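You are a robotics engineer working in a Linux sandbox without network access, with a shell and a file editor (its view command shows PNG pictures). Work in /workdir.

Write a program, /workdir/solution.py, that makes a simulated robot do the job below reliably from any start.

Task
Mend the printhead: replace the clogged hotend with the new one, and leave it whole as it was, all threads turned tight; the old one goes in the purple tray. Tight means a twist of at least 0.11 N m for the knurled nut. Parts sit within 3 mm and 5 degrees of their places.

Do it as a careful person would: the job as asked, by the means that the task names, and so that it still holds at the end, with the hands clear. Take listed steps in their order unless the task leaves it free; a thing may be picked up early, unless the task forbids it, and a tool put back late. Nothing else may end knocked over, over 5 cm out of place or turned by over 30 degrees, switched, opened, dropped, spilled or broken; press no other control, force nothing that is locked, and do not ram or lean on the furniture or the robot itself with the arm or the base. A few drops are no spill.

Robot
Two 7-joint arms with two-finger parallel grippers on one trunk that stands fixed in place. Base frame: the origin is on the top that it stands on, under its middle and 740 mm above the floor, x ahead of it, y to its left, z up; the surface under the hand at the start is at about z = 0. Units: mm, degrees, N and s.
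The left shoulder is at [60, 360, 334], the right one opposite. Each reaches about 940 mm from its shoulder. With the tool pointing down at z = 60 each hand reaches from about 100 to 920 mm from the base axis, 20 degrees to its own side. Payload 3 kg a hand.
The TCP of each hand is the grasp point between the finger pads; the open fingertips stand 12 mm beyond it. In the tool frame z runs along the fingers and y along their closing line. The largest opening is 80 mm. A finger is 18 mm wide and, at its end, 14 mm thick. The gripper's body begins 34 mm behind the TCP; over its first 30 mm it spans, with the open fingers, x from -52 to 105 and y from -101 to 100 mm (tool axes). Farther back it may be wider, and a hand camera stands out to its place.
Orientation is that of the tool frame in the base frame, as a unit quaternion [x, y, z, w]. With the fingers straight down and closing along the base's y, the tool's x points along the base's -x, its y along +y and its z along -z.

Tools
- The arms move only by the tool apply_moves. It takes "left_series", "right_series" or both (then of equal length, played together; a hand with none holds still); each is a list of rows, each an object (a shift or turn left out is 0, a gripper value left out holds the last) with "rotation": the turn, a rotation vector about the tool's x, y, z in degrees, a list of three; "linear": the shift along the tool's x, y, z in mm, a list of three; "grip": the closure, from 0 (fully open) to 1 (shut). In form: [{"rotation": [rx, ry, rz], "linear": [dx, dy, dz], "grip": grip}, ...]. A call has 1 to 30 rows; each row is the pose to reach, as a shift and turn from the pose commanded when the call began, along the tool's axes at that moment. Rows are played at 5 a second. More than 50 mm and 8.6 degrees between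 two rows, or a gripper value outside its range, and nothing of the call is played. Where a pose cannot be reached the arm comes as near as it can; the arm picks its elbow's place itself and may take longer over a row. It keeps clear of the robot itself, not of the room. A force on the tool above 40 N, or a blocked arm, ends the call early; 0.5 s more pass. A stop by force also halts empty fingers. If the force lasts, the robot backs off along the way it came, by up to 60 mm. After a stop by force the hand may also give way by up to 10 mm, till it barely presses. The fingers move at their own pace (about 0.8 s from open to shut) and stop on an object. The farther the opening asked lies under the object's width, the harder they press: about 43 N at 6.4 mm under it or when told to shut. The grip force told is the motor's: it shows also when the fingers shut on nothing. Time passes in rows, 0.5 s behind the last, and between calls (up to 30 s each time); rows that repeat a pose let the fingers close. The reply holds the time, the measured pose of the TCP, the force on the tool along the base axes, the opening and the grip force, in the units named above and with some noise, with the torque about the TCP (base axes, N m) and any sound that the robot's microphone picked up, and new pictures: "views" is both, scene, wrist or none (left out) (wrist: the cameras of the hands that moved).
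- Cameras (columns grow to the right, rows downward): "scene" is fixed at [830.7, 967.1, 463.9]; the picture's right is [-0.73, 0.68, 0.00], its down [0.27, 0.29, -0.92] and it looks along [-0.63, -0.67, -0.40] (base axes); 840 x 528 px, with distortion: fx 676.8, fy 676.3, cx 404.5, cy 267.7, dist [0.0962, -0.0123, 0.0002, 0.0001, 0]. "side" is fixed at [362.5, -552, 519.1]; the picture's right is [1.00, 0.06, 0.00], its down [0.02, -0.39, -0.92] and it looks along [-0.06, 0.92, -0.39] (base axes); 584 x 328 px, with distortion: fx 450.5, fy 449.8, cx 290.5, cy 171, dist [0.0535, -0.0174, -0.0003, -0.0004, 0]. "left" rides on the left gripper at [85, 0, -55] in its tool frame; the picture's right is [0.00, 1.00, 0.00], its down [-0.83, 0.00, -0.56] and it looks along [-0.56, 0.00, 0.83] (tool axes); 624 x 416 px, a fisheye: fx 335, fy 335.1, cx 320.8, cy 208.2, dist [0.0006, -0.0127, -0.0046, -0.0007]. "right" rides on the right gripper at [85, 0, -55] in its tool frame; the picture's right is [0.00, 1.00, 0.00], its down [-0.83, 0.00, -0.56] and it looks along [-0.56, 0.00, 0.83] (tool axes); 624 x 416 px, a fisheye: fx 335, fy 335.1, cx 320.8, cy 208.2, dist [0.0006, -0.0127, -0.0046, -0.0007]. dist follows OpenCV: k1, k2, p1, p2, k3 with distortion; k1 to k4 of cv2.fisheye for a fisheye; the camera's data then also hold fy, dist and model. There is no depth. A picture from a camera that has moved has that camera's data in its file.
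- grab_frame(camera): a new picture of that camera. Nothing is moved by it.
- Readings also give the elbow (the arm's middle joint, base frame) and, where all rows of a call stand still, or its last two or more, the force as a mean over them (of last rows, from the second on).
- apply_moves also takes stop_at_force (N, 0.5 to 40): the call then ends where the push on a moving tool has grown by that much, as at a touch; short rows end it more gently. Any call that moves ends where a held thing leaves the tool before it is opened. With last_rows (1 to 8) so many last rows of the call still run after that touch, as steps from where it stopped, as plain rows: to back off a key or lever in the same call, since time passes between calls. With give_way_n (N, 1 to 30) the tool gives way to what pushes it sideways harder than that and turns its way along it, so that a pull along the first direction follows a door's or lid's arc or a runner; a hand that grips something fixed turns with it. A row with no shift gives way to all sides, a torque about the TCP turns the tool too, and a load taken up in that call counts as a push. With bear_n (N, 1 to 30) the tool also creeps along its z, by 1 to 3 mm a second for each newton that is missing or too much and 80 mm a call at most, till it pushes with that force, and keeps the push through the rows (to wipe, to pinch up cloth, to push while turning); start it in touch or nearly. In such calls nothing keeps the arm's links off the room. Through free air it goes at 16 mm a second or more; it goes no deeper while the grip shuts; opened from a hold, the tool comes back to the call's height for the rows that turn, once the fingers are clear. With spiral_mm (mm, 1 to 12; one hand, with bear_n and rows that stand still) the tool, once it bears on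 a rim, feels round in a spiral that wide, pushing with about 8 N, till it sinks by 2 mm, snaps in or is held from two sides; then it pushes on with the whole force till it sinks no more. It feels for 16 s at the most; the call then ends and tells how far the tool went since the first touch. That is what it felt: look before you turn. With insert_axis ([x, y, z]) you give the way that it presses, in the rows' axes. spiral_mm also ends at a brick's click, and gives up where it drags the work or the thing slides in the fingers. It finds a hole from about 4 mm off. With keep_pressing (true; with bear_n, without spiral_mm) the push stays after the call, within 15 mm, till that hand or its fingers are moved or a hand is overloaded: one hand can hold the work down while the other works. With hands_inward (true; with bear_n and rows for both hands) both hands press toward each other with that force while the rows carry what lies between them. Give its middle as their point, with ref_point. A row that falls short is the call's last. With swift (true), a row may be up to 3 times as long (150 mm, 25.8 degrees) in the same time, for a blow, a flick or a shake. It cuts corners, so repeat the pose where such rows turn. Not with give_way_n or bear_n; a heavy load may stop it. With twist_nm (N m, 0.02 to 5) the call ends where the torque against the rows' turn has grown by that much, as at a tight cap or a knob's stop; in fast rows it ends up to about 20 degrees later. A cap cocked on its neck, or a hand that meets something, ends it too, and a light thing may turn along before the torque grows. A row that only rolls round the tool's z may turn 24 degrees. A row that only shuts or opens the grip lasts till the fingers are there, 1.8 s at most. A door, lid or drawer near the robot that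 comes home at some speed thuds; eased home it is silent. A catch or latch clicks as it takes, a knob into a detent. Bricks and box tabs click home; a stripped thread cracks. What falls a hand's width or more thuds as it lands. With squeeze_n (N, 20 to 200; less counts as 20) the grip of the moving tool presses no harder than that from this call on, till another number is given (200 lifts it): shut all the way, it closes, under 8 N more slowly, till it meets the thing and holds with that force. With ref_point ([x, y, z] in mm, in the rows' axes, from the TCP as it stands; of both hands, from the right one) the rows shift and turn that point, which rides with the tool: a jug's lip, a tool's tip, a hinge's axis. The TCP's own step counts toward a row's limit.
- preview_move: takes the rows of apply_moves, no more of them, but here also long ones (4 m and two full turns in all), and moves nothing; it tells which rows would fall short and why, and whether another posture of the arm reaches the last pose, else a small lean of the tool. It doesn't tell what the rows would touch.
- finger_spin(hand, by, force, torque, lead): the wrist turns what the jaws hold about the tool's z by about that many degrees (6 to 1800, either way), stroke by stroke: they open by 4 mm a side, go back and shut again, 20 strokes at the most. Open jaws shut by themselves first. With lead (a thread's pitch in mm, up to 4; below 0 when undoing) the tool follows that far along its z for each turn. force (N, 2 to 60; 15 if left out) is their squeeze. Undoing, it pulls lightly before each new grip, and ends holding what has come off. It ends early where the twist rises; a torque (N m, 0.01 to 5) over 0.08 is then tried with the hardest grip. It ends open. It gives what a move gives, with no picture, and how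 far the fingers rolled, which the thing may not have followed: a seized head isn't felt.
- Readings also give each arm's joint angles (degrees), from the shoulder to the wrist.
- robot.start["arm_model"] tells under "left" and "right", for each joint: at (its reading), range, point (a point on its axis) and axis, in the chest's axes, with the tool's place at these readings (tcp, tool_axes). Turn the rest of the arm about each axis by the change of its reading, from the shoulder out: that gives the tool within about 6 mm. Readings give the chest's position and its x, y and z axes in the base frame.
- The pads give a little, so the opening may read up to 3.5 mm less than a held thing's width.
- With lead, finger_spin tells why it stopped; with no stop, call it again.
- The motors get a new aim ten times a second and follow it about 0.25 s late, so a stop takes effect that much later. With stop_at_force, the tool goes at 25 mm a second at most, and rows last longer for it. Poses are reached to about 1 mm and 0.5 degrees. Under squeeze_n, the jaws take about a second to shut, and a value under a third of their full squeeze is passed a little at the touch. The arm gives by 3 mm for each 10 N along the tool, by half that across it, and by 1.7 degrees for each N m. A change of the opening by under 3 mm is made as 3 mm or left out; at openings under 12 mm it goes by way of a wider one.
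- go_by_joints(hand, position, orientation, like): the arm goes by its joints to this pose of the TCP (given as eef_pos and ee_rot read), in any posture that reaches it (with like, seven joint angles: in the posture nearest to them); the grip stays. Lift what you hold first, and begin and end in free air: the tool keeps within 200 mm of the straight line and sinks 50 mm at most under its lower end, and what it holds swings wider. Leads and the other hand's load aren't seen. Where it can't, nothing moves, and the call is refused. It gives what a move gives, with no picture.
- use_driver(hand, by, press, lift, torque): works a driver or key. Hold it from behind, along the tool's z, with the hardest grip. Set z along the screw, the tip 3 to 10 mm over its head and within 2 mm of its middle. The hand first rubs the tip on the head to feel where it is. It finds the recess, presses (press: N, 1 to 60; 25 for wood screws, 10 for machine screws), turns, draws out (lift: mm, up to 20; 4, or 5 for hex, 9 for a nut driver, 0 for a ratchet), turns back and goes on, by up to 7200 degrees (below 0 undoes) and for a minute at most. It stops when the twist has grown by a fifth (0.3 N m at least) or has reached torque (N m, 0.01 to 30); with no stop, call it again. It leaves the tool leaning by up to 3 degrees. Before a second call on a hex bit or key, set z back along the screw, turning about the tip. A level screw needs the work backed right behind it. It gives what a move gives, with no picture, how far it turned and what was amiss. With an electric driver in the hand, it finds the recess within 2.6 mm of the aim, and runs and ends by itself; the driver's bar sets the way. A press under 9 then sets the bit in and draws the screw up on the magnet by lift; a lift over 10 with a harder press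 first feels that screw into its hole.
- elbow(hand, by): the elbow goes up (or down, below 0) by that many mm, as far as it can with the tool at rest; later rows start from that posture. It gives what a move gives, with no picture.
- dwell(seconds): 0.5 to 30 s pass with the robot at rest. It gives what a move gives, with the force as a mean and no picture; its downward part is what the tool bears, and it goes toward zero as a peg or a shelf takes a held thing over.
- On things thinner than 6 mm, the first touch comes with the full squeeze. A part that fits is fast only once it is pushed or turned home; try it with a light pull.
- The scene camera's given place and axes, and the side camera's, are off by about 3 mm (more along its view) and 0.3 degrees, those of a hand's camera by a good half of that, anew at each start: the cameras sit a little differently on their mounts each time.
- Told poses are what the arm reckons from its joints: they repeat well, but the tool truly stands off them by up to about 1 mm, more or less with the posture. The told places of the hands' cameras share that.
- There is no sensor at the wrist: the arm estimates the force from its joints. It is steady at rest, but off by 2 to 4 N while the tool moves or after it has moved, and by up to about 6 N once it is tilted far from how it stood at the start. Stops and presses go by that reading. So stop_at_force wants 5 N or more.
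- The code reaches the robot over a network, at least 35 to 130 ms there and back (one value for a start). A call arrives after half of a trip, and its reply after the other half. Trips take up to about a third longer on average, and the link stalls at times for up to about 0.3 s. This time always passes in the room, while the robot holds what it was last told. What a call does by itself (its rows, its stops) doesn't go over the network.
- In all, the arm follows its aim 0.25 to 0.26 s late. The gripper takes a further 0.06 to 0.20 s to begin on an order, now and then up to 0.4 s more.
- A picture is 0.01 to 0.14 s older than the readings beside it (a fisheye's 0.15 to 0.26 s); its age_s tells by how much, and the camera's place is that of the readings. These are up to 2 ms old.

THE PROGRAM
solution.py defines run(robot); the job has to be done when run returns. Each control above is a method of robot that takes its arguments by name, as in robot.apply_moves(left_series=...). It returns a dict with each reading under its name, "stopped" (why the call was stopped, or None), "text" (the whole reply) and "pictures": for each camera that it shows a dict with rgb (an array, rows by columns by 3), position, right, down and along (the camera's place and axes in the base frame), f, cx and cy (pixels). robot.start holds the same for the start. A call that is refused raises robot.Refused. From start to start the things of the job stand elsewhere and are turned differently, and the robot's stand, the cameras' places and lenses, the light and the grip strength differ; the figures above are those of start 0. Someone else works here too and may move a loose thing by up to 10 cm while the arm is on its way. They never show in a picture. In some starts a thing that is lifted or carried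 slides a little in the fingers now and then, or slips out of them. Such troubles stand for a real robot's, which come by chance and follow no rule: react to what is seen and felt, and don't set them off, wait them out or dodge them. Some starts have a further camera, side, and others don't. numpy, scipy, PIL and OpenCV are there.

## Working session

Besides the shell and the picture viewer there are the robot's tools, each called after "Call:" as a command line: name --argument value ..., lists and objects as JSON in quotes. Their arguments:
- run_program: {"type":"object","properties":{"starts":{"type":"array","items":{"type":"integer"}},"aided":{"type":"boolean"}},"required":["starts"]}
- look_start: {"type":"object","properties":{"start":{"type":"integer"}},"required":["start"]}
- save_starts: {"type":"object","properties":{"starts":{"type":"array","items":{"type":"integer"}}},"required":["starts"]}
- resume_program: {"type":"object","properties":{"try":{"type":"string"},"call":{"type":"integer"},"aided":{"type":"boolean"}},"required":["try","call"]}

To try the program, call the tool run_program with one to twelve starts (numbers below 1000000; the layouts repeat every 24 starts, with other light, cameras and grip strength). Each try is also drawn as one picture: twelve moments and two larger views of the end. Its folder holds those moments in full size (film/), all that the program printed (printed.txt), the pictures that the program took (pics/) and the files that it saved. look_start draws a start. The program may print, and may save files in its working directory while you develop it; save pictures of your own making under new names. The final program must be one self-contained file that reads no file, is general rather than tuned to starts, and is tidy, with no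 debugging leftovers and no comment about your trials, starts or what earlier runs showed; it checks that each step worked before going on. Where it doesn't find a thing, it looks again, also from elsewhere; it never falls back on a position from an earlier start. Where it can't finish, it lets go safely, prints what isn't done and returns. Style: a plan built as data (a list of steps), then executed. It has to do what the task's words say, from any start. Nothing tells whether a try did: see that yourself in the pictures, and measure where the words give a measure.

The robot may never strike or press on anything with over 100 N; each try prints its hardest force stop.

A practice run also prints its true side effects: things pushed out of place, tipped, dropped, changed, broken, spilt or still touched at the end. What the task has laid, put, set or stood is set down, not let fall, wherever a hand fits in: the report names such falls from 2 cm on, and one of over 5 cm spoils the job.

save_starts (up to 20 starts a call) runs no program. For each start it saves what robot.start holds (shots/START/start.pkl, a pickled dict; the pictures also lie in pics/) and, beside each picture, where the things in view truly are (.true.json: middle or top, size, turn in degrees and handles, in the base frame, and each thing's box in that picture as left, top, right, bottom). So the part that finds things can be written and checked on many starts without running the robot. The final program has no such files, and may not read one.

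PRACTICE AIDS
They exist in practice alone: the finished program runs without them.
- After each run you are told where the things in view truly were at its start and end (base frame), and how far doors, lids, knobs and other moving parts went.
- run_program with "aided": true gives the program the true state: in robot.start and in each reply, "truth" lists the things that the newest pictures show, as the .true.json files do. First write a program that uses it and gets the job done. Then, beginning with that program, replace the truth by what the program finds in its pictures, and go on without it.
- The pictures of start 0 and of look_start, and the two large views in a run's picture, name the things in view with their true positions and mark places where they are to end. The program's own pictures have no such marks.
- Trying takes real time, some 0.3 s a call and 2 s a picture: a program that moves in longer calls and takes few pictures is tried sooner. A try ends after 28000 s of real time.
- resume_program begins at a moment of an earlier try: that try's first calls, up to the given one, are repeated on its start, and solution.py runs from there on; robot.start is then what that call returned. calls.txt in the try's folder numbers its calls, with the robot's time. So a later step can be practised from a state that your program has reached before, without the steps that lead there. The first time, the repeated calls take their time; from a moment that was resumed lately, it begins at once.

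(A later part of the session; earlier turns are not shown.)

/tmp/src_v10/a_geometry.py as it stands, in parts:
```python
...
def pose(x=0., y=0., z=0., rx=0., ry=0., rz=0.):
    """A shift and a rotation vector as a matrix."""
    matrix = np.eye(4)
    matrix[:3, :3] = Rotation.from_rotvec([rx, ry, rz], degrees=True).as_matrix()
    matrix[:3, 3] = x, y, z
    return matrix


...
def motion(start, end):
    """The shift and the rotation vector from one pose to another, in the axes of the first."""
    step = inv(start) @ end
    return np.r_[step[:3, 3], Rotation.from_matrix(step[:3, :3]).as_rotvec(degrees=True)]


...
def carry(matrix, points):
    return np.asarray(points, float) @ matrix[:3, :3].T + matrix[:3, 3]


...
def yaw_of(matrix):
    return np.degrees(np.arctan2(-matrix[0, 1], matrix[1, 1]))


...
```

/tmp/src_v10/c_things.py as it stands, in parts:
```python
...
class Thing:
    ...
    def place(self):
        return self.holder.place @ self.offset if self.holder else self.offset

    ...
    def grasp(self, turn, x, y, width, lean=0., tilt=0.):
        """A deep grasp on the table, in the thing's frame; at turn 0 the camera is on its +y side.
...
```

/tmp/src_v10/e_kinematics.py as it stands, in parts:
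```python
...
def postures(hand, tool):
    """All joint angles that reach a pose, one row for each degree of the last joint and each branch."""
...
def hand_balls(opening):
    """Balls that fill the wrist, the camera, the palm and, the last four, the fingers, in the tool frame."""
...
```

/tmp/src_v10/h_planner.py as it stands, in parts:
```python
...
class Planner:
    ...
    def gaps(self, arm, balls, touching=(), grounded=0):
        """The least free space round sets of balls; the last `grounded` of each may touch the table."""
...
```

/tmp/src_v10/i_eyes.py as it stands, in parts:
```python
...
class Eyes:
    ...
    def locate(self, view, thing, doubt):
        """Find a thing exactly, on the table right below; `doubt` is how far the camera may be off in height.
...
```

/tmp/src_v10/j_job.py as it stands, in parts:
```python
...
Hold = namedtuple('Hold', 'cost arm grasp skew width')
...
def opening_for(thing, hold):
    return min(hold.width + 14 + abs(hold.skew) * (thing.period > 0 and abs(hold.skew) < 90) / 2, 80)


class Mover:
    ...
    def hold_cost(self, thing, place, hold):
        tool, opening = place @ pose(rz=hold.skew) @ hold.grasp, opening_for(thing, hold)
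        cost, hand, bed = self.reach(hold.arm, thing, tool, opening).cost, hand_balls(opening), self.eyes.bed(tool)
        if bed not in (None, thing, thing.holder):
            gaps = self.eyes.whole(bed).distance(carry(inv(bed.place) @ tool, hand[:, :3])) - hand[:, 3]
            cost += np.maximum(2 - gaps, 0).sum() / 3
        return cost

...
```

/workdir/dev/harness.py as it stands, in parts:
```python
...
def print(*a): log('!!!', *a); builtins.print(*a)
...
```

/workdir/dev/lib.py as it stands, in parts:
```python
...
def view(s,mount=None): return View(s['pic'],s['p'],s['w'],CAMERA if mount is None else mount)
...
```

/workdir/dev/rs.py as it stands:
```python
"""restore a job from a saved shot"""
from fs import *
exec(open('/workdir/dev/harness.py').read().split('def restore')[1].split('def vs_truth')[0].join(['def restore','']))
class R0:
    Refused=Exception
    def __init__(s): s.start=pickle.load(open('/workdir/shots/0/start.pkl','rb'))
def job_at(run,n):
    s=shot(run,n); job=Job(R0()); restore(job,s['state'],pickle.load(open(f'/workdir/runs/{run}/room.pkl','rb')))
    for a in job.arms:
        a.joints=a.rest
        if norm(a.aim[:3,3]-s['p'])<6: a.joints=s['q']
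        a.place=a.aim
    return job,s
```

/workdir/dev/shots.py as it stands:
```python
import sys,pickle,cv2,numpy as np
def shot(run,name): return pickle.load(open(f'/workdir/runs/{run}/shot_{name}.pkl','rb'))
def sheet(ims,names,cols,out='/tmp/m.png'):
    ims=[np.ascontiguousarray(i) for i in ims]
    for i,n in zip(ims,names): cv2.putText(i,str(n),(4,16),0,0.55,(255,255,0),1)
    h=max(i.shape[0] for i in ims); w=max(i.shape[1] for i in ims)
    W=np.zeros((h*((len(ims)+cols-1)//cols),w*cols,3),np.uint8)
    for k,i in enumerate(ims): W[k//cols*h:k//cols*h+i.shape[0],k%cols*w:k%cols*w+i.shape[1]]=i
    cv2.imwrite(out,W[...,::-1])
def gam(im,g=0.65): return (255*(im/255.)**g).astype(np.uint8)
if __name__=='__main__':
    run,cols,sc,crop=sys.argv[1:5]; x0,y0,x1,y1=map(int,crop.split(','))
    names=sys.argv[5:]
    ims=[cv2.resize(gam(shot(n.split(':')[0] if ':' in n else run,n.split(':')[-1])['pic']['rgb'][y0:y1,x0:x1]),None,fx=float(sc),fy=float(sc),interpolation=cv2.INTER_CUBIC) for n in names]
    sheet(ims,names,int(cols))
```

```bash
cd /workdir; sed -n '1795,1870p' runs/028_start349/log.txt | cut -c1-210; echo ...; sed -n '1968,2045p' runs/028_start349/log.txt | cut -c1-210
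```

```text
729 1265.6  3+10s r go<go<swing [362.1  51.6 154.8] e[-0.3  0.6 -0.2] F [ 0 -1 -1] w 79.7 0.1 [ 55  10  -2 135   1  35  83]
731 1267.0  0+ 3s r move<hover<inspect [362.9  51.1  73.4] n3 e[-0.4  0.3  0.5] F [0 0 1] w 79.7 0.1 [ 55  21  -1 135   1  24  82]
732 1267.8  0+ 2s r grip<look<hover [363.   51.   73.9] n1 e[-0.5  0.3 -0. ] F [0 0 1] w 79.7 0.0 [ 55  21  -1 135   1  24  82]
      pic 90 look<hover<inspect
        identified False new hotend side [0] yaw -120 true d[-1.6 -1.3] dz 0.9 dyaw -174.0 tilt 97
735 1271.2  0+ 3s r rise<rise<travel [363.   50.9 155.2] n4 e[-0.6  0.2 -0.2] F [ 0  0 -2] w 79.7 0.0 [ 55  10  -1 135   1  34  83]
736 1276.0  0+10s r go<go<swing [361.7  51.7 155.1] e[0.  0.3 0.1] dq[-4. -0.  4. -0. -1.  0.  0.] F [ 0  0 -1] w 79.7 0.0 [ 77  11 -21 136 -10  34 -86]
738 1277.4  0+ 3s r move<hover<inspect [361.5  51.7  73.8] n3 e[-0.3 -0.2 -0.1] F [ 0 -1  0] w 79.7 0.0 [ 74  22 -18 135  -8  23 -85]
739 1278.2  0+ 2s r grip<look<hover [361.4  51.3  73.8] n1 e[-0.2  0.2 -0.1] F [ 0 -1  0] w 79.7 0.1 [ 74  22 -18 135  -8  23 -85]
      pic 91 look<hover<inspect
        identified True new hotend side [0] yaw -126 true d[-0.3 -0.1] dz 0.9 dyaw 180.0 tilt 97
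742 1282.0  0+ 3s r rise<rise<travel [361.4  51.6 155.4] n4 e[-0.2 -0.  -0.4] F [ 1  0 -2] w 79.7 0.0 [ 77  11 -22 136 -11  34 -85]
743 1287.0  0+11s r go<go<swing [344.7  65.2 154.8] e[-0.2 -0.2 -0.2] F [1 0 0] w 79.7 0.0 [ 56  10   0 135   0  35  93]
745 1288.4  0+ 3s r move<hover<visit [344.9  65.5  54.1] n3 e[ 0.1  0.1 -0.2] F [1 0 0] w 32.6 0.2 [ 56  24   0 134   0  22  93]
746 1289.2  0+ 2s r grip<look<hover [344.8  65.2  54.3] n1 e[-0.  -0.2 -0.4] F [1 0 0] w 32.6 0.1 [ 56  24   0 134   0  22  93]
      pic 92 look<hover<visit
        match best new hotend q 0.51 [-0.19  0.53 -0.01  0.    0.   -0.04] true d[ 0.2 -0.2] dz 0.8 dyaw 179.9 tilt 97
        sightings new hotend [([363.0, 55.0, -0.0], -120)]
        match best new hotend q 0.48 [ 2.24  2.16 -0.05  0.    0.   -6.2 ] true d[ 0.2 -0.2] dz 0.8 dyaw 179.8 tilt 97
        match best new hotend q 0.45 [-0.06 -1.28  0.11  0.    0.   -0.23] true d[-0.8  0.6] dz 1.0 dyaw 179.7 tilt 97
748 1290.4  0+ 2s r move<straddle<pick [345.8  65.2  54.3] n1 e[-0.3  0.2 -0.4] F [ 0 -1  0] w 32.6 0.0 [ 56  24   0 134   0  22  93]
749 1294.0  0+ 8s r feel<descend<straddle [345.5  65.8  16.1] n15 e[ 0.3  0.5 -0.2] F [0 0 0] w 32.6 0.0 [ 56  30   0 132   0  18  93]
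750 1295.7  0+ 5s r grip<close_on<pick [345.5  65.8  16.1] n1 e[ 0.3  0.5 -0.2] F [0 0 1] w 21.3 42.3 [ 56  30   0 132   0  18  93]
751 1296.7  0+ 3s r grip<let_go<feel_block [345.5  65.8  16.1] n1 e[ 0.3  0.5 -0.2] F [0 0 0] w 31.4 0.1 [ 56  30   0 132   0  18  93]
753 1298.7  0+ 4s r rise<rise<feel_block [345.3  65.2 155.5] n6 e[ 0.1 -0.1 -0.5] F [ 0 -1 -1] w 31.4 0.1 [ 56  10   0 135   0  35  93]
754 1299.8  0+ 3s r go<go<swing [364.2  51.9 155.1] e[0.2 0.2 0.1] F [-1  2  0] w 31.4 0.1 [ 54  10  -1 135   0  35  90]
756 1301.1  0+ 3s r move<hover<visit [364.3  51.9  53.9] n3 e[-0.1  0.3 -0. ] F [ 0 -1  0] w 36.3 0.0 [ 54  24   0 134   0  21  89]
757 1302.0  0+ 2s r grip<look<hover [364.   51.7  54.1] n1 e[ 0.  -0.  -0.2] F [0 0 0] w 36.3 0.0 [ 54  24   0 134   0  21  89]
      pic 93 look<hover<visit
        match best new hotend q 0.61 [-2.29  0.45  0.06  0.    0.    0.29] true d[-0.1  0.3] dz 0.9 dyaw 0.2 tilt 81
        sightings new hotend [([370.0, 52.0, -0.0], -130)]
        match best new hotend q 0.55 [ 1.34 -4.36  0.05  0.    0.    4.2 ] true d[-0.1  0.3] dz 0.9 dyaw 0.2 tilt 81
        match best new hotend q 0.61 [ 0.    0.02  0.04  0.    0.   -0.01] true d[-0.1  0.3] dz 0.9 dyaw 0.2 tilt 81
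759 1303.1  0+ 2s r move<straddle<pick [366.   53.5  53.8] n1 e[-0.   0.3  0.1] F [ 0 -1  0] w 36.3 0.0 [ 54  25   0 134   0  22  89]
760 1306.8  0+ 8s r feel<descend<straddle [365.9  53.4  16.2] n15 e[-0.   0.2 -0.3] F [0 0 0] w 36.3 0.0 [ 54  30   0 132   0  17  89]
761 1307.8  0+ 3s r grip<close_on<pick [365.9  53.4  16.1] n1 e[-0.   0.2 -0.2] F [0 0 0] w 21.0 20.1 [ 54  30   0 132   0  17  89]
763 1320.7  0+ 7s r rise<rise<approach [365.3  52.8 155.2] n6 e[ 0.1 -0.7 -0.2] F [ 2  1 -2] w 21.0 20.9 [ 54  10   0 135   0  35  89]
764 1323.6  0+11s r go<go<swing [402.7  73.4 154.8] e[ 0.5 -0.3 -0.2] F [ 0  0 -1] w 21.0 20.4 [ 37  16  14 126  -6  38   2]
766 1324.6  0+ 3s r move<lower<set_down [402.7  73.4 154.6] n1 e[-0.1 -0.6  0.4] F [ 0  0 -1] w 21.0 20.4 [ 37  16  14 126  -6  38   2]
767 1325.8  0+ 4s r move<lower<set_down [402.5  73.9  47.4] n3 e[-0.3 -0.1  0.7] F [ 0 -1  0] w 21.0 20.6 [ 40  30  11 125 -12  26   6]
768 1329.2  0+12s r feel<descend<lower [402.6  73.7  16.3] n14 e[-0.2 -0.3 -0.7] F [ 1 -1  0] w 21.0 20.0 [ 41  35  10 124 -14  23   7]
769 1330.3  0+ 4s r grip<let_go<set_down [402.6  73.7  16.3] n1 e[-0.2 -0.3 -0.7] F [ 1 -1  0] w 30.9 0.1 [ 41  35  10 124 -14  23   7]
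770 1331.1  0+ 2s r move<set_down<take [401.9  73.5  53.2] n1 e[0.3 0.1 0.4] F [0 1 0] w 30.9 0.0 [ 39  29  11 126 -12  26   6]
771 1331.9  0+ 2s r grip<look<set_down [402.2  73.5  53.6] n1 e[ 0.2 -0.1 -0. ] F [ 0  1 -1] w 30.9 0.0 [ 39  29  11 125 -12  26   6]
      pic 94 look<set_down<take
        match best new hotend q 0.52 [-0.37 -0.14 -0.03  0.    0.    0.43] true d[-0.7 -0.2] dz 0.8 dyaw 0.8 tilt 82
        sightings new hotend [([406.0, 76.0, -0.0], -40)]
        match best new hotend q 0.48 [-0.95 -3.88  0.02  0.    0.    4.36] true d[-0.7  0.2] dz 0.9 dyaw 0.4 tilt 82
        match best new hotend q 0.53 [ 0.   -0.03  0.02  0.    0.   -0.01] true d[-0.7 -0.2] dz 0.9 dyaw 0.8 tilt 82
774 1334.1  0+ 4s r rise<rise<travel [401.9  73.9 155.6] n5 e[ 0.   0.3 -0.6] F [ 0 -1 -1] w 30.9 0.0 [ 36  16  15 127  -7  38   2]
775 1337.1  0+ 6s r go<go<swing [ 643.2 -551.9  257.8] e[0.6 0.5 0. ] F [1 0 0] w 30.9 0.1 [-13  16  -5 108   0  57  -1]
776 1339.3  0+ 4s r go<go<swing [ 164.4 -987.8  382.6] e[-2.3  1.1  0.2] F [ 0  0 -1] w 30.9 0.2 [-60  16 -24  91   6  76  -4]
777 1342.2  0+ 6s r go<go<swing [-414.  -759.   519.8] e[ 0.9 -0.5 -0.2] F [ 0  1 -1] w 30.9 0.1 [-107   17  -42   73   11   94   -6]
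778 1345.5  0+ 7s l go<go<swing [180.8 947.3 377.9] e[-1.8  1.1  0.4] F [ 1 -2 -1] w 29.0 0.1 [-52  15 -31  92   9  84 -67]
779 1349.0  0+ 7s l go<go<swing [566.3 323.2 213.1] e[0.1 1.  0.3] dq[-3. -0.  3. -0. -1.  0.  0.] F [ 0 -1  0] w 29.0 0.0 [  17   13  -14  117    5   70 -145]
780 1351.0  0+ 4s l go<go<swing [401.5  69.9 155.1] e[-0.5  0.3  0.1] F [ 0 -1 -1] w 29.0 0.0 [  53   13  -13  128    5   64 -179]
782 1353.6  0+ 4s l move<hover<visit [402.1  69.6  54.2] n3 e[-0.  -0.1 -0.2] F [ 1 -2  0] w 77.1 0.0 [  52   26  -12  128    9   52 -182]
783 1354.5  0+ 2s l grip<look<hover [402.2  69.7  54.1] n1 e[ 0.  -0.2 -0.1] F [ 1 -2  0] w 77.1 0.0 [  52   26  -12  128    9   52 -182]
      pic 95 look<hover<visit
        match best new hotend q 0.31 [ 1.49  1.17 -0.77  0.    0.   -1.54] true d[ 1.1 -0.1] dz 0.1 dyaw -0.7 tilt 82
        match best new hotend q 0.42 [1.55 1.04 0.86 0.   0.   1.09] true d[ 1.2 -0.3] dz -1.3 dyaw 1.9 tilt 82
        match best new hotend q 0.24 [0.26 0.17 1.13 0.   0.   6.69] true d[-0.1 -0.4] dz 5.0 dyaw 7.5 tilt 82
        match best new hotend q 0.30 [-4.08  2.61  1.13  0.    0.   -3.88] true d[-2.7  4.4] dz -4.0 dyaw -3.1 tilt 82
        match best new hotend q 0.23 [0.4  0.89 0.51 0.   0.   0.43] true d[0.1 0.3] dz 7.4 dyaw 1.2 tilt 82
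        sightings new hotend [([399.0, 77.0, -0.0], -40)]
        match best new hotend q 0.25 [4.43 0.42 0.57 0.   0.   8.98] true d[-0.1 -0. ] dz 1.4 dyaw 5.0 tilt 82
        match best new hotend q 0.42 [5.62 1.04 0.76 0.   0.   5.66] true d[ 1.  -0.2] dz -1.4 dyaw 1.7 tilt 82
        match best new hotend q 0.15 [ 6.46  4.06  1.95  0.    0.   -4.6 ] true d[3.1 2. ] dz 5.8 dyaw -8.6 tilt 82
        match best new hotend q 0.35 [-0.14  3.02 -0.44  0.    0.   -4.35] true d[-2.6  5.4] dz -5.6 dyaw -8.4 tilt 82
        match best new hotend q 0.17 [-1.43  2.01 -0.23  0.    0.   -4.72] true d[-4.2  5.5] dz 6.6 dyaw -8.7 tilt 82
        match best new hotend q 0.23 [-4.91 -3.32  0.67  0.    0.   -3.61] true d[-3.1 -5.3] dz 1.5 dyaw 32.4 tilt 82
        match best new hotend q 0.26 [-3.54 -4.04 -0.62  0.    0.   -2.94] true d[-1.7 -6. ] dz -2.8 dyaw 33.1 tilt 82
        match best new hotend q 0.22 [-0.46 -2.86 -0.73  0.    0.    0.94] true d[ 1.6 -4.8] dz 3.1 dyaw 36.9 tilt 82
        match best new hotend q 0.22 [-1.15  1.72 -0.01  0.    0.    6.05] true d[ 1.3 -0.2] dz -5.2 dyaw 42.1 tilt 82
        match best new hotend q 0.20 [-4.18 -4.49  0.52  0.    0.   -0.81] true d[-2.2 -6.5] dz 7.4 dyaw 35.2 tilt 82
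        match best new hotend q 0.25 [0.59 4.17 0.25 0.   0.   1.99] true d[-5.4  2.3] dz 1.1 dyaw 48.0 tilt 82
...
        match best new hotend q 0.26 [-6.11  4.67 -1.02  0.    0.   -5.04] true d[-7.3  0.4] dz -6.2 dyaw -4.2 tilt 82
        match best new hotend q 0.18 [ 2.89 -2.74 -0.55  0.    0.    8.48] true d[ -3.5 -11.3] dz 6.3 dyaw 9.3 tilt 82
        match best new hotend q 0.27 [ 4.34  2.29  0.72  0.    0.   -5.25] true d[ 7.9 -7.6] dz 1.6 dyaw -4.4 tilt 82
        match best new hotend q 0.29 [-2.44  1.82 -0.7   0.    0.   -8.4 ] true d[ 1.9 -3.9] dz -2.8 dyaw -7.6 tilt 82
        match best new hotend q 0.26 [ 3.43  1.67 -0.14  0.    0.   -1.68] true d[ 7.  -7.7] dz 3.7 dyaw -0.9 tilt 82
        match best new hotend q 0.29 [-0.03  1.69 -0.04  0.    0.   -6.28] true d[ 3.9 -5.5] dz -5.2 dyaw -5.5 tilt 82
        match best new hotend q 0.16 [-3.23  5.02  0.27  0.    0.   -0.15] true d[ 3.5 -1.2] dz 7.1 dyaw 0.7 tilt 82
        match best new hotend q 0.36 [-0.05  0.13 -0.82  0.    0.   -2.5 ] true d[ 1.1 -0.1] dz 0.0 dyaw -0.6 tilt 82
        match best new hotend q 0.52 [-0.01  0.    0.85  0.    0.   -0.08] true d[ 1.2 -0.3] dz -1.3 dyaw 1.8 tilt 82
        match best new hotend q 0.25 [-1.09 -0.46  0.68  0.    0.    2.99] true d[ 0.2 -0.2] dz 4.5 dyaw 4.9 tilt 82
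        match best new hotend q 0.36 [-6.36 -2.59 -0.1   0.    0.   -5.96] true d[-5.8  1.3] dz -5.3 dyaw -4.1 tilt 82
        match best new hotend q 0.25 [-0.99 -0.71 -0.82  0.    0.    4.69] true d[ 0.2 -0.5] dz 6.0 dyaw 6.6 tilt 82
!!! Trying to put in the new hotend: no hand can take the new hotend the right way
786 1359.9  0+ 3s l rise<rise<back_off [402.   70.1 155.1] n5 e[-0.3 -0.4  0. ] F [ 1 -2  0] w 77.1 0.2 [  51   13  -12  128    4   64 -179]
787 1364.7  2+ 8s l go<go<swing [560.2 581.1 265.7] e[ 0.6 -0.9 -0. ] F [ 0 -2 -1] w 77.1 0.1 [  -5   14  -21  109    6   75 -118]
788 1368.3  0+ 7s l go<go<swing [-106.2  951.7  440.6] e[0.3 0.2 0. ] F [ 0 -1  0] w 77.1 0.0 [-77  16 -35  84  10  88 -40]
789 1370.8  0+ 5s l go<go<swing [-413.7  759.3  520. ] e[1.2 0.8 0. ] F [ 0 -1  0] w 77.1 0.2 [-108   16  -41   73   11   94   -6]
790 1373.8  0+ 5s r go<go<swing [ 213.4 -978.7  370.9] e[-0.6 -0.4  0.3] F [ 1  0 -1] w 30.9 0.0 [-58  16 -20  92   4  74  -4]
791 1376.7  0+ 6s r go<go<swing [ 653.4 -507.8  249.2] e[ 0.1 -1.5  0.5] F [-1  0 -1] w 30.9 0.0 [-11  16  -3 109  -1  56  -2]
792 1379.6  0+ 6s r go<go<swing [407.7  70.9 155.3] e[ 0.6 -0.6  0.3] F [0 0 0] w 30.9 0.1 [ 36  16  15 126  -7  38   0]
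794 1381.8  0+ 4s r move<hover<visit [406.8  71.5  54.8] n3 e[ 0.2  0.2 -0.9] F [ 1  0 -1] w 36.0 0.1 [ 38  30  12 125 -13  26   4]
795 1382.6  0+ 1s r grip<look<hover [406.8  71.5  54.8] n1 e[ 0.2  0.2 -0.9] F [ 1  0 -1] w 36.0 0.1 [ 38  30  12 125 -13  26   4]
      pic 96 look<hover<visit
        match best new hotend q 0.33 [-4.96 -3.1  -0.08  0.    0.    0.22] true d[-1.7 -2.2] dz 0.8 dyaw 2.0 tilt 82
        sightings new hotend [([404.0, 77.0, -0.0], -40)]
        match best new hotend q 0.46 [ 0.2  -2.84 -0.2   0.    0.    3.  ] true d[-0.9  1.3] dz 0.7 dyaw -1.0 tilt 82
        match best new hotend q 0.15 [-0.52  4.22  0.09  0.    0.    4.7 ] true d[0.6 9.2] dz 0.9 dyaw 40.7 tilt 82
        match best new hotend q 0.15 [ 2.91 -3.34  0.02  0.    0.    7.71] true d[-0.6  2.3] dz 0.9 dyaw 53.7 tilt 82
        match best new hotend q 0.12 [-5.43 -4.21 -0.06  0.    0.    3.99] true d[-7.4 -2.6] dz 0.8 dyaw 60.0 tilt 82
        match best new hotend q 0.14 [ 3.38 -0.03 -0.12  0.    0.    0.07] true d[-2.5  7.1] dz 0.7 dyaw 66.1 tilt 82
        match best new hotend q 0.14 [-3.05  1.95 -0.07  0.    0.    0.91] true d[3.8 1.7] dz 0.8 dyaw -63.1 tilt 82
        match best new hotend q 0.10 [-1.2   1.39 -0.    0.    0.   -0.83] true d[2.7 3.7] dz 0.8 dyaw -54.8 tilt 82
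        match best new hotend q 0.10 [ 5.08 -2.51 -0.06  0.    0.   -5.28] true d[-0.2 -3.3] dz 0.8 dyaw -49.3 tilt 82
        match best new hotend q 0.14 [3.77 2.57 0.06 0.   0.   8.65] true d[5.5 0.1] dz 0.9 dyaw -25.4 tilt 82
        match best new hotend q 0.18 [ 5.27  3.88 -0.03  0.    0.   -4.05] true d[7.7 2.3] dz 0.8 dyaw -28.0 tilt 82
        match best new hotend q 0.21 [-1.66 -4.28  0.02  0.    0.   -2.54] true d[-4.3  2.8] dz 0.9 dyaw -16.5 tilt 82
        match best new hotend q 0.46 [ 2.39 -4.86  0.17  0.    0.    5.04] true d[-0.5  0.3] dz 1.0 dyaw 1.0 tilt 82
        match best new hotend q 0.37 [ 1.56 -5.25  0.22  0.    0.   -4.79] true d[-0.4  0.2] dz 1.1 dyaw 1.2 tilt 82
        match best new hotend q 0.27 [-3.72 -3.38  0.33  0.    0.   -1.91] true d[-5.1  1.3] dz 1.2 dyaw 14.1 tilt 82
        match best new hotend q 0.14 [ 0.13  1.36 -0.02  0.    0.   -4.1 ] true d[0.4 6.4] dz 0.8 dyaw 21.9 tilt 82
        match best new hotend q 0.14 [-2.79  2.74  0.06  0.    0.    2.73] true d[11.5  1.4] dz 0.9 dyaw 4.6 tilt 82
        match best new hotend q 0.19 [ 4.89  4.22  0.05  0.    0.   -1.29] true d[14.5  5.3] dz 0.9 dyaw 0.5 tilt 82
        match best new hotend q 0.54 [ 1.82 -3.66  0.03  0.    0.   -1.2 ] true d[-0.5  0.5] dz 0.9 dyaw 0.6 tilt 82
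        match best new hotend q 0.53 [ 1.37  4.16  0.16  0.    0.   -0.75] true d[-0.4  0.3] dz 1.0 dyaw 1.1 tilt 82
        match best new hotend q 0.21 [-3.9   2.71  0.1   0.    0.   -0.43] true d[-1.6 -4.9] dz 1.0 dyaw 1.4 tilt 82
        match best new hotend q 0.15 [ 5.03  2.87 -0.08  0.    0.    7.31] true d[ 14.3 -10. ] dz 0.8 dyaw 9.1 tilt 82
        match best new hotend q 0.56 [ 0.13 -0.15  0.15  0.    0.    0.39] true d[-0.4  0.3] dz 1.0 dyaw 1.0 tilt 82
797 1384.5  1+ 3s r move<straddle<pick [403.1  73.7  54.4] n1 e[ 0.2 -0.7 -0.5] F [ 1 -1 -1] w 36.0 0.0 [ 39  29  12 125 -13  26   6]
798 1388.1  0+ 6s r feel<descend<straddle [402.9  74.4  16.8] n15 e[-0.3 -0.2 -0.9] F [0 1 0] w 36.0 0.1 [ 40  35  10 124 -14  23   7]
799 1389.3  0+ 3s r grip<close_on<pick [402.9  74.3  16.6] n1 e[-0.2 -0.2 -0.7] F [ 1  1 -1] w 21.0 20.8 [ 40  35  10 124 -14  23   7]
801 1402.4  0+ 8s r rise<rise<approach [402.3  73.8 155.5] n6 e[ 0.6 -0.  -0.5] F [ 2  0 -2] w 20.9 20.5 [ 36  16  16 127  -7  38   2]
803 1403.3  0+ 3s r move<lower<set_down [402.3  74.  155.3] n1 e[-0.2  0.5 -0.3] F [ 2  0 -2] w 20.9 20.3 [ 36  16  16 126  -7  38   2]
804 1404.6  0+ 4s r move<lower<set_down [402.8  73.3  48.2] n3 e[ 0.1 -0.3  0.4] F [ 0 -1  0] w 20.9 20.6 [ 38  30  12 125 -14  26   6]
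805 1408.0  0+12s r feel<descend<lower [402.6  74.1  16.6] n14 e[-0.4  0.3 -0.5] F [ 1  0 -1] w 20.9 20.3 [ 40  35  10 124 -15  23   7]
806 1409.0  0+ 3s r grip<let_go<set_down [402.5  74.1  16.6] n1 e[-0.4  0.4 -0.5] F [1 0 0] w 30.9 0.1 [ 40  35  10 124 -15  23   7]
807 1409.9  0+ 2s r move<set_down<take [402.4  73.   53.9] n1 e[ 0.6 -0.2  0.2] F [1 0 0] w 30.9 0.1 [ 38  29  12 126 -14  26   6]
808 1410.7  0+ 2s r grip<look<set_down [402.7  73.3  54.1] n1 e[ 0.2 -0.3 -0. ] F [1 0 0] w 30.9 0.0 [ 38  29  12 125 -13  26   6]
      pic 97 look<set_down<take
        match best new hotend q 0.59 [ 0.06 -1.01  0.36  0.    0.    0.36] true d[-1.2  0.3] dz 1.2 dyaw 0.4 tilt 82
        sightings new hotend [([405.0, 77.0, -0.0], -40)]
        match best new hotend q 0.50 [-0.24 -4.87  0.1   0.    0.    4.91] true d[-1.1  0.5] dz 1.0 dyaw -0.1 tilt 82
        match best new hotend q 0.57 [-0.01  0.    0.35  0.    0.   -0.03] true d[-1.2  0.3] dz 1.2 dyaw 0.3 tilt 82
811 1412.9  0+ 3s r rise<rise<travel [402.3  72.9 155.5] n5 e[ 0.7 -0.2 -0.5] F [ 0  1 -1] w 30.9 0.1 [ 35  16  17 127  -8  38   2]
812 1415.2  0+ 5s r go<go<swing [ 641.1 -555.8  256.6] e[-0.4 -1.6  0.1] F [0 0 0] w 30.9 0.1 [-15  16  -4 108  -1  58  -1]
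813 1418.2  0+ 6s r go<go<swing [ 166.  -989.4  380.5] e[ 1.6 -0.4 -0.5] F [0 0 1] w 30.9 0.0 [-61  17 -23  90   5  76  -4]
814 1420.3  0+ 5s r go<go<swing [-414.2 -756.5  519.8] e[ 0.7  2.  -0.2] F [ 0  0 -1] w 30.9 0.0 [-107   16  -41   74   11   94   -6]
815 1422.7  0+ 5s l go<go<swing [187.2 947.3 379.4] e[2.5 0.7 0.4] F [ 1 -2  0] w 77.1 0.1 [-52  16 -31  92   9  84 -67]
816 1426.3  0+ 7s l go<go<swing [566.4 321.  213.5] e[-0.3  0.9  0.1] F [ 0 -2  0] w 77.1 0.0 [  19   13  -16  117    6   70 -145]
817 1428.2  0+ 4s l go<go<swing [401.2  70.  154.8] e[-0.5  0.7 -0.2] F [0 0 0] w 77.1 0.1 [  53   13  -14  128    5   64 -179]
819 1429.6  0+ 2s l move<hover<visit [401.8  69.8  53.4] n3 e[ 0.1 -0.4  0.6] F [ 1 -1  0] w 77.1 0.0 [  50   26  -10  128    9   52 -182]
820 1430.4  0+ 2s l grip<look<hover [401.5  69.9  53.6] n1 e[-0.2 -0.4  0.6] F [ 1 -1  0] w 77.1 0.0 [  50   26  -10  128    9   52 -182]
      pic 98 look<hover<visit
        match best new hotend q 0.33 [ 0.83  0.82 -1.45  0.    0.   -1.4 ] true d[0.  0.8] dz -0.6 dyaw -1.0 tilt 82
        match best new hotend q 0.43 [0.99 0.7  0.35 0.   0.   0.24] true d[0.2 0.5] dz -1.8 dyaw 0.6 tilt 82
        match best new hotend q 0.23 [-0.01 -0.49  0.91  0.    0.    7.23] true d[-1.  -0.1] dz 4.8 dyaw 7.6 tilt 82
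        match best new hotend q 0.30 [-5.42 -1.2   0.22  0.    0.   -0.82] true d[-6.2  2.7] dz -4.9 dyaw -0.5 tilt 82
        match best new hotend q 0.20 [0.12 0.42 0.21 0.   0.   0.14] true d[-0.7  0.8] dz 7.1 dyaw 0.5 tilt 82
        sightings new hotend [([396.0, 76.0, -0.0], -40)]
```

```bash
cd /workdir; python3 dev/shots.py 028_start349 3 0.8 0,0,624,416 93 94 95 96 97 98; ls -la /tmp/m.png
```

```text
-rw-r--r-- 1 agent agent 1309693 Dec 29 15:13 /tmp/m.png
```

```bash
cd /workdir/dev; cat ag1.py | head -40; sed -n 1,30p fs.py; cat ../src/e_kinematics.py | sed -n 1,116p
```

```text
from rs import *
job,s=job_at('028_start349',95); t=job.things['new hotend']; print(t.place[:3,3],yaw_of(t.place),t.sides.index(t.side),t.fallen)
turn,x,y,w=t.grips[-1]
for lean,about in ((55,0),(-25,180)):
  for arm in job.arms:
    h=Hold(0,arm,t.grasp(turn+about,x,y,w,lean),0,w); print(lean,arm.hand,[round(job.hold_cost(t,pose(*d)@t.place,h),1) for d in ((0,0,0),(2,0,0),(-2,0,0),(0,2,0),(0,-2,0),(0,0,1),(0,0,-1))])
print([t.sides.index(x) for x in t.sides],[k for k,x in enumerate(t.sides) if x is t.side])
"""fallen-thing test set: close views with the truth"""
from ts import *
KEY={'front nut':'front nut','rear nut':'rear nut','grille':'grille','the fan':'fan','shroud':'shroud','duct':'duct','clamp':'clamp','clogged':'old hotend','new hotend':'new hotend'}
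def groups(runs,who='hover<inspect'):
    G=[]
    for r in index(runs):
        if who not in r[2]: continue
        if G and G[-1][-1][0]==r[0] and G[-1][-1][1]==r[1]-1 and len(G[-1])<3: G[-1].append(r)
        else: G.append([r])
    return G
def case(g):
    Ls=[load2(r[0],r[1]) for r in g]; s,v,th,eyes,doubt=Ls[0]; name=next((v for k,v in KEY.items() if k in g[0][3]),None)
    S={'truth':sum([L[0]['truth'] or [] for L in Ls],[])}; t=th[name]
    ts=[x for x in S['truth'] if x['name']==TRUE[name][0] and 'centre' in x]
    tr=min(ts,key=lambda x:norm(t.place[:2,3]-x['centre'][:2])) if ts else None
    return t,eyes,[L[1] for L in Ls],[L[4] for L in Ls],tr
def load2(run,n):
    s=shot(run,n); s['truth']=s['truth'] or [dict(name='')]
    th=make_things(); eyes=Eyes(th,NOROOM); st=s['state']; T=np.eye(4); T[:3,:3]=s['R']; T[:3,3]=s['p']; by={**th,None:None,'left':FakeArm('left',T),'right':FakeArm('right',T)}
    for k,(h,o,l,*more) in st['things'].items(): t=th[k]; t.holder,t.offset,t.lost=by[h],o,l or o is None; t.sure=not t.lost; t.fallen=more[0]; t.lay(t.sides[(more[1] or [0])[0]%len(t.sides) if (more[1] or [0])[0]<len(t.sides) else 0])
    eyes.table=st['table']; doubt=3. if np.allclose(s['mount'],CAMERA) else .5
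    return s,view(s,s['mount']),th,eyes,doubt
if __name__=='__main__':
    for g in groups('027*'):
        t,eyes,views,_,tr=case(g); d=norm(t.place[:2,3]-tr['centre'][:2]) if tr else -1
        print(g[0][0][-3:],g[0][1],len(g),t.name,'d%.0f'%d,tr and ('t%d z%.0f'%(tr['tilt'],tr['centre'][2])),end=' | ')
# ---------------------------------------------------------------------------------- kinematics

# The right arm; the left one is its mirror image.
SHOULDER = np.array([60., -360., 334.])
MIRROR = {'right': np.array([1., 1., 1.]), 'left': np.array([1., -1., 1.])}
LOWEST, HIGHEST = np.array([[-164, -99, -164, 6, -164, -33, -209], [164, 99, 164, 174, 164, 179, 119.]])
UPPER_ARM, FOREARM, ELBOW_OFFSET, WRIST_OFFSET, HAND_LENGTH = 316, 384, 82.5, 88, 207

# For each joint: its axis, its place on the link before, and balls (x, y, z, radius) that fill its own link.
LINKS = (
    ('z', (0, 0, 0), ((0, 0, -150, 58), (0, -36, -76, 60), (0, -72, 0, 57), (0, 0, 0, 57))),
    ('y', (0, 0, 0), ((0, 72, 0, 57), (0, 36, 76, 60), (0, 0, 150, 58))),
    ('z', (0, 0, 0), ((0, 0, 220, 58), (41, 28, 268, 62), (ELBOW_OFFSET, 55, UPPER_ARM, 57))),
    ('y', (ELBOW_OFFSET, 0, UPPER_ARM), ((0, -55, 0, 57), (-41, -28, 50, 60), (-ELBOW_OFFSET, 0, 110, 58))),
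    ('z', (-ELBOW_OFFSET, 0, FOREARM), ((0, 15, -205, 58), (0, 55, -135, 48), (0, 72, -65, 45), (0, 75, 0, 55))),
    ('y', (0, 0, 0), ((0, 0, 0, 50), (-WRIST_OFFSET, 0, -30, 47))),
    ('z', (-WRIST_OFFSET, 0, 0), ((0, 0, 65, 48),)),
)
RADII = [ball[3] for _, _, balls in LINKS for ball in balls]
TRUNK, FOLDING = 8, 15  # the balls before the first of these are the shoulder; those from the second on can meet it


def angle_about(axis, start, end):
    return np.degrees(np.arctan2(dot(np.cross(start, end), axis), dot(start, end)))


def postures(hand, tool):
    """All joint angles that reach a pose, one row for each degree of the last joint and each branch."""
    mirror = MIRROR[hand]
    axes = mirror[:, None] * tool[:3, :3] * mirror
    rolls = np.arange(LOWEST[6], HIGHEST[6])
    wrist_branch, shoulder_branch = np.repeat([[1, -1, 1, -1], [1, 1, -1, -1]], len(rolls), 1)[..., None]
    rolls = np.tile(rolls, 4)
    outward = circle(180 - rolls) @ axes[:, :2].T
    sixth = np.cross(outward, axes[:, 2])
    span = mirror * tool[:3, 3] - HAND_LENGTH * axes[:, 2] - WRIST_OFFSET * outward - SHOULDER
    length, span = norm(span, axis=1, keepdims=True), unit(span)
    upper, lower = np.hypot(UPPER_ARM, ELBOW_OFFSET), np.hypot(FOREARM, ELBOW_OFFSET)
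    with np.errstate(invalid='ignore'):
        at_wrist, at_shoulder = (np.arccos((length ** 2 + near ** 2 - far ** 2) / (2 * length * near))
                                 + np.arcsin(ELBOW_OFFSET / near) for near, far in ((lower, upper), (upper, lower)))
        flat = span - dot(span, sixth)[:, None] * sixth
        share = np.cos(at_wrist) / norm(flat, axis=1, keepdims=True)
        fifth = share * unit(flat) + wrist_branch * np.sqrt(1 - share ** 2) * np.cross(sixth, unit(flat))
    fourth = unit(np.cross(span, fifth))
    third = np.cos(at_shoulder) * span + np.sin(at_shoulder) * np.cross(span, fourth)
    second = shoulder_branch * unit(np.cross(UP, third))
    joints = np.c_[angle_about(UP, [0, 1, 0], second), angle_about(second, UP, third),
                   angle_about(third, second, fourth), np.degrees(at_wrist + at_shoulder),
                   angle_about(fifth, fourth, sixth), angle_about(sixth, fifth, axes[:, 2]), rolls]
    return joints[((joints >= LOWEST) & (joints <= HIGHEST)).all(1)]


def thinned(joints, step):
    """Those of a run of postures that are about `step` degrees apart."""
    run = np.cumsum(np.minimum(norm(np.diff(joints, axis=0, prepend=np.inf), axis=1), step))
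    return joints[np.unique(run // step, return_index=True)[1]]


def skeleton(hand, joints):
    """For rows of joint angles: the poses of the tool, and the balls that fill the arm."""
    mirror, turn, origin, centres = MIRROR[hand], np.eye(3), SHOULDER, []
    for angles, (axis, offset, balls) in zip(joints.T, LINKS):
        origin = origin + turn @ offset
        turn = turn @ Rotation.from_euler(axis, angles[:, None], degrees=True).as_matrix()
        centres.append(origin[..., None, :] + np.array(balls)[:, :3] @ turn.swapaxes(1, 2))
    tools = np.tile(np.eye(4), (len(joints), 1, 1))
    tools[:, :3, :3] = mirror[:, None] * turn * mirror
    tools[:, :3, 3] = mirror * (origin + HAND_LENGTH * turn[..., 2])
    return tools, np.dstack([mirror * np.concatenate(centres, 1), np.tile(RADII, (len(joints), 1))])


def hand_balls(opening):
    """Balls that fill the wrist, the camera, the palm and, the last four, the fingers, in the tool frame."""
    balls = [(0, 0, -195, 46), (0, 0, -66, 32), (-38, 0, -80, 22), (50, 0, -80, 18), (90, 0, -60, 24)]
    for y, z, radius in ((42, -66, 32), (80, -78, 28), (84, -52, 20),
                         (opening / 2 + 17, -20, 15), (opening / 2 + 7, 1, 11)):
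        balls += [(0, y, z, radius), (0, -y, z, radius)]
    return np.array(balls, float)


def ball_gaps(some, others):
    """The free space between each of some balls and the nearest of the others."""
    some, others = some[..., :, None, :], others[..., None, :, :]
    return (norm(some[..., :3] - others[..., :3], axis=-1) - some[..., 3] - others[..., 3]).min(-1)


def outlook(hand, bearing, distance, height, pitch=0.):
    """The plain posture for a tool that looks down, at a bearing from its shoulder towards its own side."""
    shoulder = MIRROR[hand] * SHOULDER
    turn = pose(*shoulder[:2], height, rz=bearing * np.sign(shoulder[1]))
    joints = postures(hand, turn @ pose(distance, ry=180 + pitch))
    return joints[(joints ** 2 @ [.5, 0, 1, 0, 1, 0, 0]).argmin()]


def lowered(hand, joints, height):
    """The nearest posture that has the tool straight under or over where it is, at this height."""
    tool = skeleton(hand, joints[None])[0][0]
    options = postures(hand, raised(tool, height - tool[2, 3]))
    return options[norm(options - joints, axis=1).argmin()] if len(options) else joints


def direct(hand, start, end):
    """Whether the tool keeps near the straight line while the joints go from one posture to another."""
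    path = skeleton(hand, np.linspace(start, end, 15))[0][:, :3, 3]
    wide = norm(path - np.linspace(path[0], path[-1], 15), axis=1).max()
    return wide < 160 and path[:, 2].min() > path[[0, -1], 2].min() - 38


def strain(joints):
    """How awkward each posture is: twisted, stretched, or close to the end of a joint's range."""
    room = np.minimum(joints - LOWEST, HIGHEST - joints)
    twist = np.abs(joints[:, 2]) / 60 + np.abs(joints[:, 4]) / 60 + np.maximum(50 - joints[:, 3], 0) / 8
    return twist + (np.maximum(1 - room / [20, 20, 20, 10, 12, 8, 30], 0) ** 2).sum(1) * 6
```

```bash
cd /workdir/dev; cat > ag2.py <<'EOF'
from rs import *
job,s=job_at('028_start349',95); t=job.things['new hotend']; print(t.place[:3,3],yaw_of(t.place),[k for k,x in enumerate(t.sides) if x is t.side],t.fallen, job.eyes.table)
turn,x,y,w=t.grips[-1]
v=view(s,s['mount']); before=t.place
pl=job.eyes.locate(v,t,3.); print(motion(before,t.place), pl[:3,3], t.place[:3,3])
for lean,about in ((55,0),(-25,180)):
  for arm in job.arms:
    h=Hold(0,arm,t.grasp(turn+about,x,y,w,lean),0,w); print(lean,arm.hand,[round(job.hold_cost(t,P,h),1) for P in (before,t.place, before@pose(rz=2), before@pose(rz=-2))])
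    tool=t.place@h.grasp; hand=hand_balls(opening_for(t,h)); balls=np.c_[carry(tool,hand[:,:3]),hand[:,3]]
    print('   gap',job.planner.gaps(arm,balls,[t],4), len(postures(arm.hand,tool)))
EOF
python3 ag2.py
```

```text
[402.3   73.65  -0.15] -35.187481664909384 [1] False -0.14953521263238784
[ 5.15  1.02 -0.    0.    0.    1.01] [404.15  73.61  -2.3 ] [407.1   71.52  -0.15]
55 left [inf, inf, inf, inf]
   gap -34.50575232980478 131
55 right [inf, inf, inf, inf]
   gap -34.50575232980478 122
-25 left [np.float64(4.5), inf, np.float64(4.8), np.float64(4.0)]
   gap -1.199902234869107 125
-25 right [np.float64(5.2), inf, np.float64(5.6), np.float64(4.8)]
   gap -1.199902234869107 132
```

```bash
cd /workdir; for s in 342 349 358; do grep -n -B4 "fell short" runs/028_start$s/log.txt | grep -v "match\|sightings" | cut -c1-260 | head -14; echo; done
```

```text
742-417 719.2  0+ 9s r feel<descend<straddle [ 93.6 199.4  34.2] n15 e[ 3.7  2.5 -6.1] F [ 0 -1  4] w 46.0 0.4 [ 28  52  50 133   5  -3  74] stopped in row 14 (right hand): the force on the tool changed by as much as was asked; the commanded pose now lies on t
743-418 721.0  0+ 6s r feel<descend<straddle [ 93.6 199.9  33.7] n5 e[ 3.5  2.8 -5.5] F [1 0 4] w 46.0 1.0 [ 28  52  50 133   5  -4  74] stopped in row 5 (right hand): the force on the tool changed by as much as was asked; the commanded pose now lies on the ro
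744-419 722.6  0+ 5s r feel<descend<straddle [ 93.9 200.3  31.6] n5 e[ 2.2  2.7 -3.8] F [ 0 -1 18] w 46.5 2.1 [ 29  52  49 133   5  -4  74]
745-420 724.0  0+ 5s r grip<close_on<pick [ 94.6 201.2  32.5] n1 e[ 2.3  4.  -4.4] F [ 2 -1 20] w 19.8 17.9 [ 29  52  49 133   5  -4  74]
746:!!! Trying to put the clogged hotend in the purple tray: the right arm fell short
747-421 725.8  0+ 6s r grip<back_off<_run_code [ 94.3 201.1  34.6] n1 e[ 1.4  0.3 -1.6] F [1 0 1] w 28.9 0.1 [ 29  52  49 133   5  -4  74]
748-423 727.6  0+ 4s r rise<rise<back_off [ 94.1 200.8 147.1] n5 e[-4.  -2.6  6.3] F [ 1 -1  0] w 28.9 0.0 [ 17  37  64 138  10   8  80]
749:!!! Trying to put the clogged hotend in the purple tray: the right arm fell short

1070-377 680.9  0+12s r grip<rescue<examine [429.3 -98.2 126. ] n1 e[ 0.5 -1.4 -3.1] F [3 1 7] w 36.8 1.7 [ 43   6  -7 147   2  26 -96]
1071-378 682.0  0+ 9s r grip<rescue<examine [430.4 -98.  126.7] n1 e[ 1.  -2.3 -3.8] F [3 2 7] w 30.2 2.1 [ 43   6  -7 147   2  26 -96]
1072-379 683.0  0+ 9s r grip<rescue<examine [430.4 -98.1 127.4] n1 e[ 1.1 -2.3 -4.5] F [2 2 9] w 24.6 1.7 [ 43   6  -7 147   2  26 -96]
1073-380 684.0  0+ 9s r grip<rescue<examine [430.9 -97.8 128.4] n1 e[ 1.2 -2.8 -5.5] F [ 2  2 10] w 19.0 5.9 [ 43   6  -7 147   2  27 -96]
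1074:!!! Trying to take off the fan: the right arm fell short
1075-381 686.0  0+16s r grip<back_off<_run_code [431.  -98.1 129.3] n1 e[ 0.3  0.1 -0.9] F [-1  1 -1] w 27.7 0.0 [ 43   6  -7 147   2  27 -96]
1076-383 687.1  0+ 2s r rise<rise<back_off [428.  -98.7 149.5] n2 e[-1.1  2.9  5.5] F [-1  0 -2] w 27.7 0.1 [ 43   3  -7 147   0  30 -95]
1077:!!! Trying to take off the fan: the right arm fell short

1634-590 885.1  0+ 5s r grip<rescue<examine [ 694.6 -236.1   21.6] n1 e[-0.9 -3.4 -2.4] F [2 5 3] w 45.2 2.7 [   4   46    9   97  -22   44 -121]
1635-591 886.1  0+ 5s r grip<rescue<examine [ 694.8 -235.1   22. ] n1 e[-1.2 -4.2 -2.9] F [4 7 3] w 39.4 5.5 [   5   46    9   97  -22   44 -121]
1636-592 887.0  0+ 4s r grip<rescue<examine [ 694.5 -234.9   22.6] n1 e[-1.6 -4.1 -3.6] F [3 7 4] w 33.7 5.1 [   5   46    9   97  -22   44 -121]
1637-593 888.0  0+ 5s r grip<rescue<examine [ 695.1 -233.7   22.9] n1 e[-1.7 -5.4 -4.1] F [2 9 6] w 27.5 7.1 [   5   46    9   97  -22   44 -121]
1638:!!! Trying to take off the neck clamp: the right arm fell short
1639-594 889.8  0+ 7s r grip<back_off<_run_code [ 695.1 -232.9   22.9] n1 e[-0.4 -0.7 -0.1] F [-1 -1  1] w 36.7 0.1 [   5   46    9   97  -22   44 -121]
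1640-596 891.6  0+ 4s r rise<rise<back_off [ 693.3 -238.7  151.7] n6 e[0.9 4.6 4.2] F [1 0 0] w 36.7 0.1 [   2   32   12  100  -18   55 -124]
1641:!!! Trying to take off the neck clamp: the right arm fell short
```

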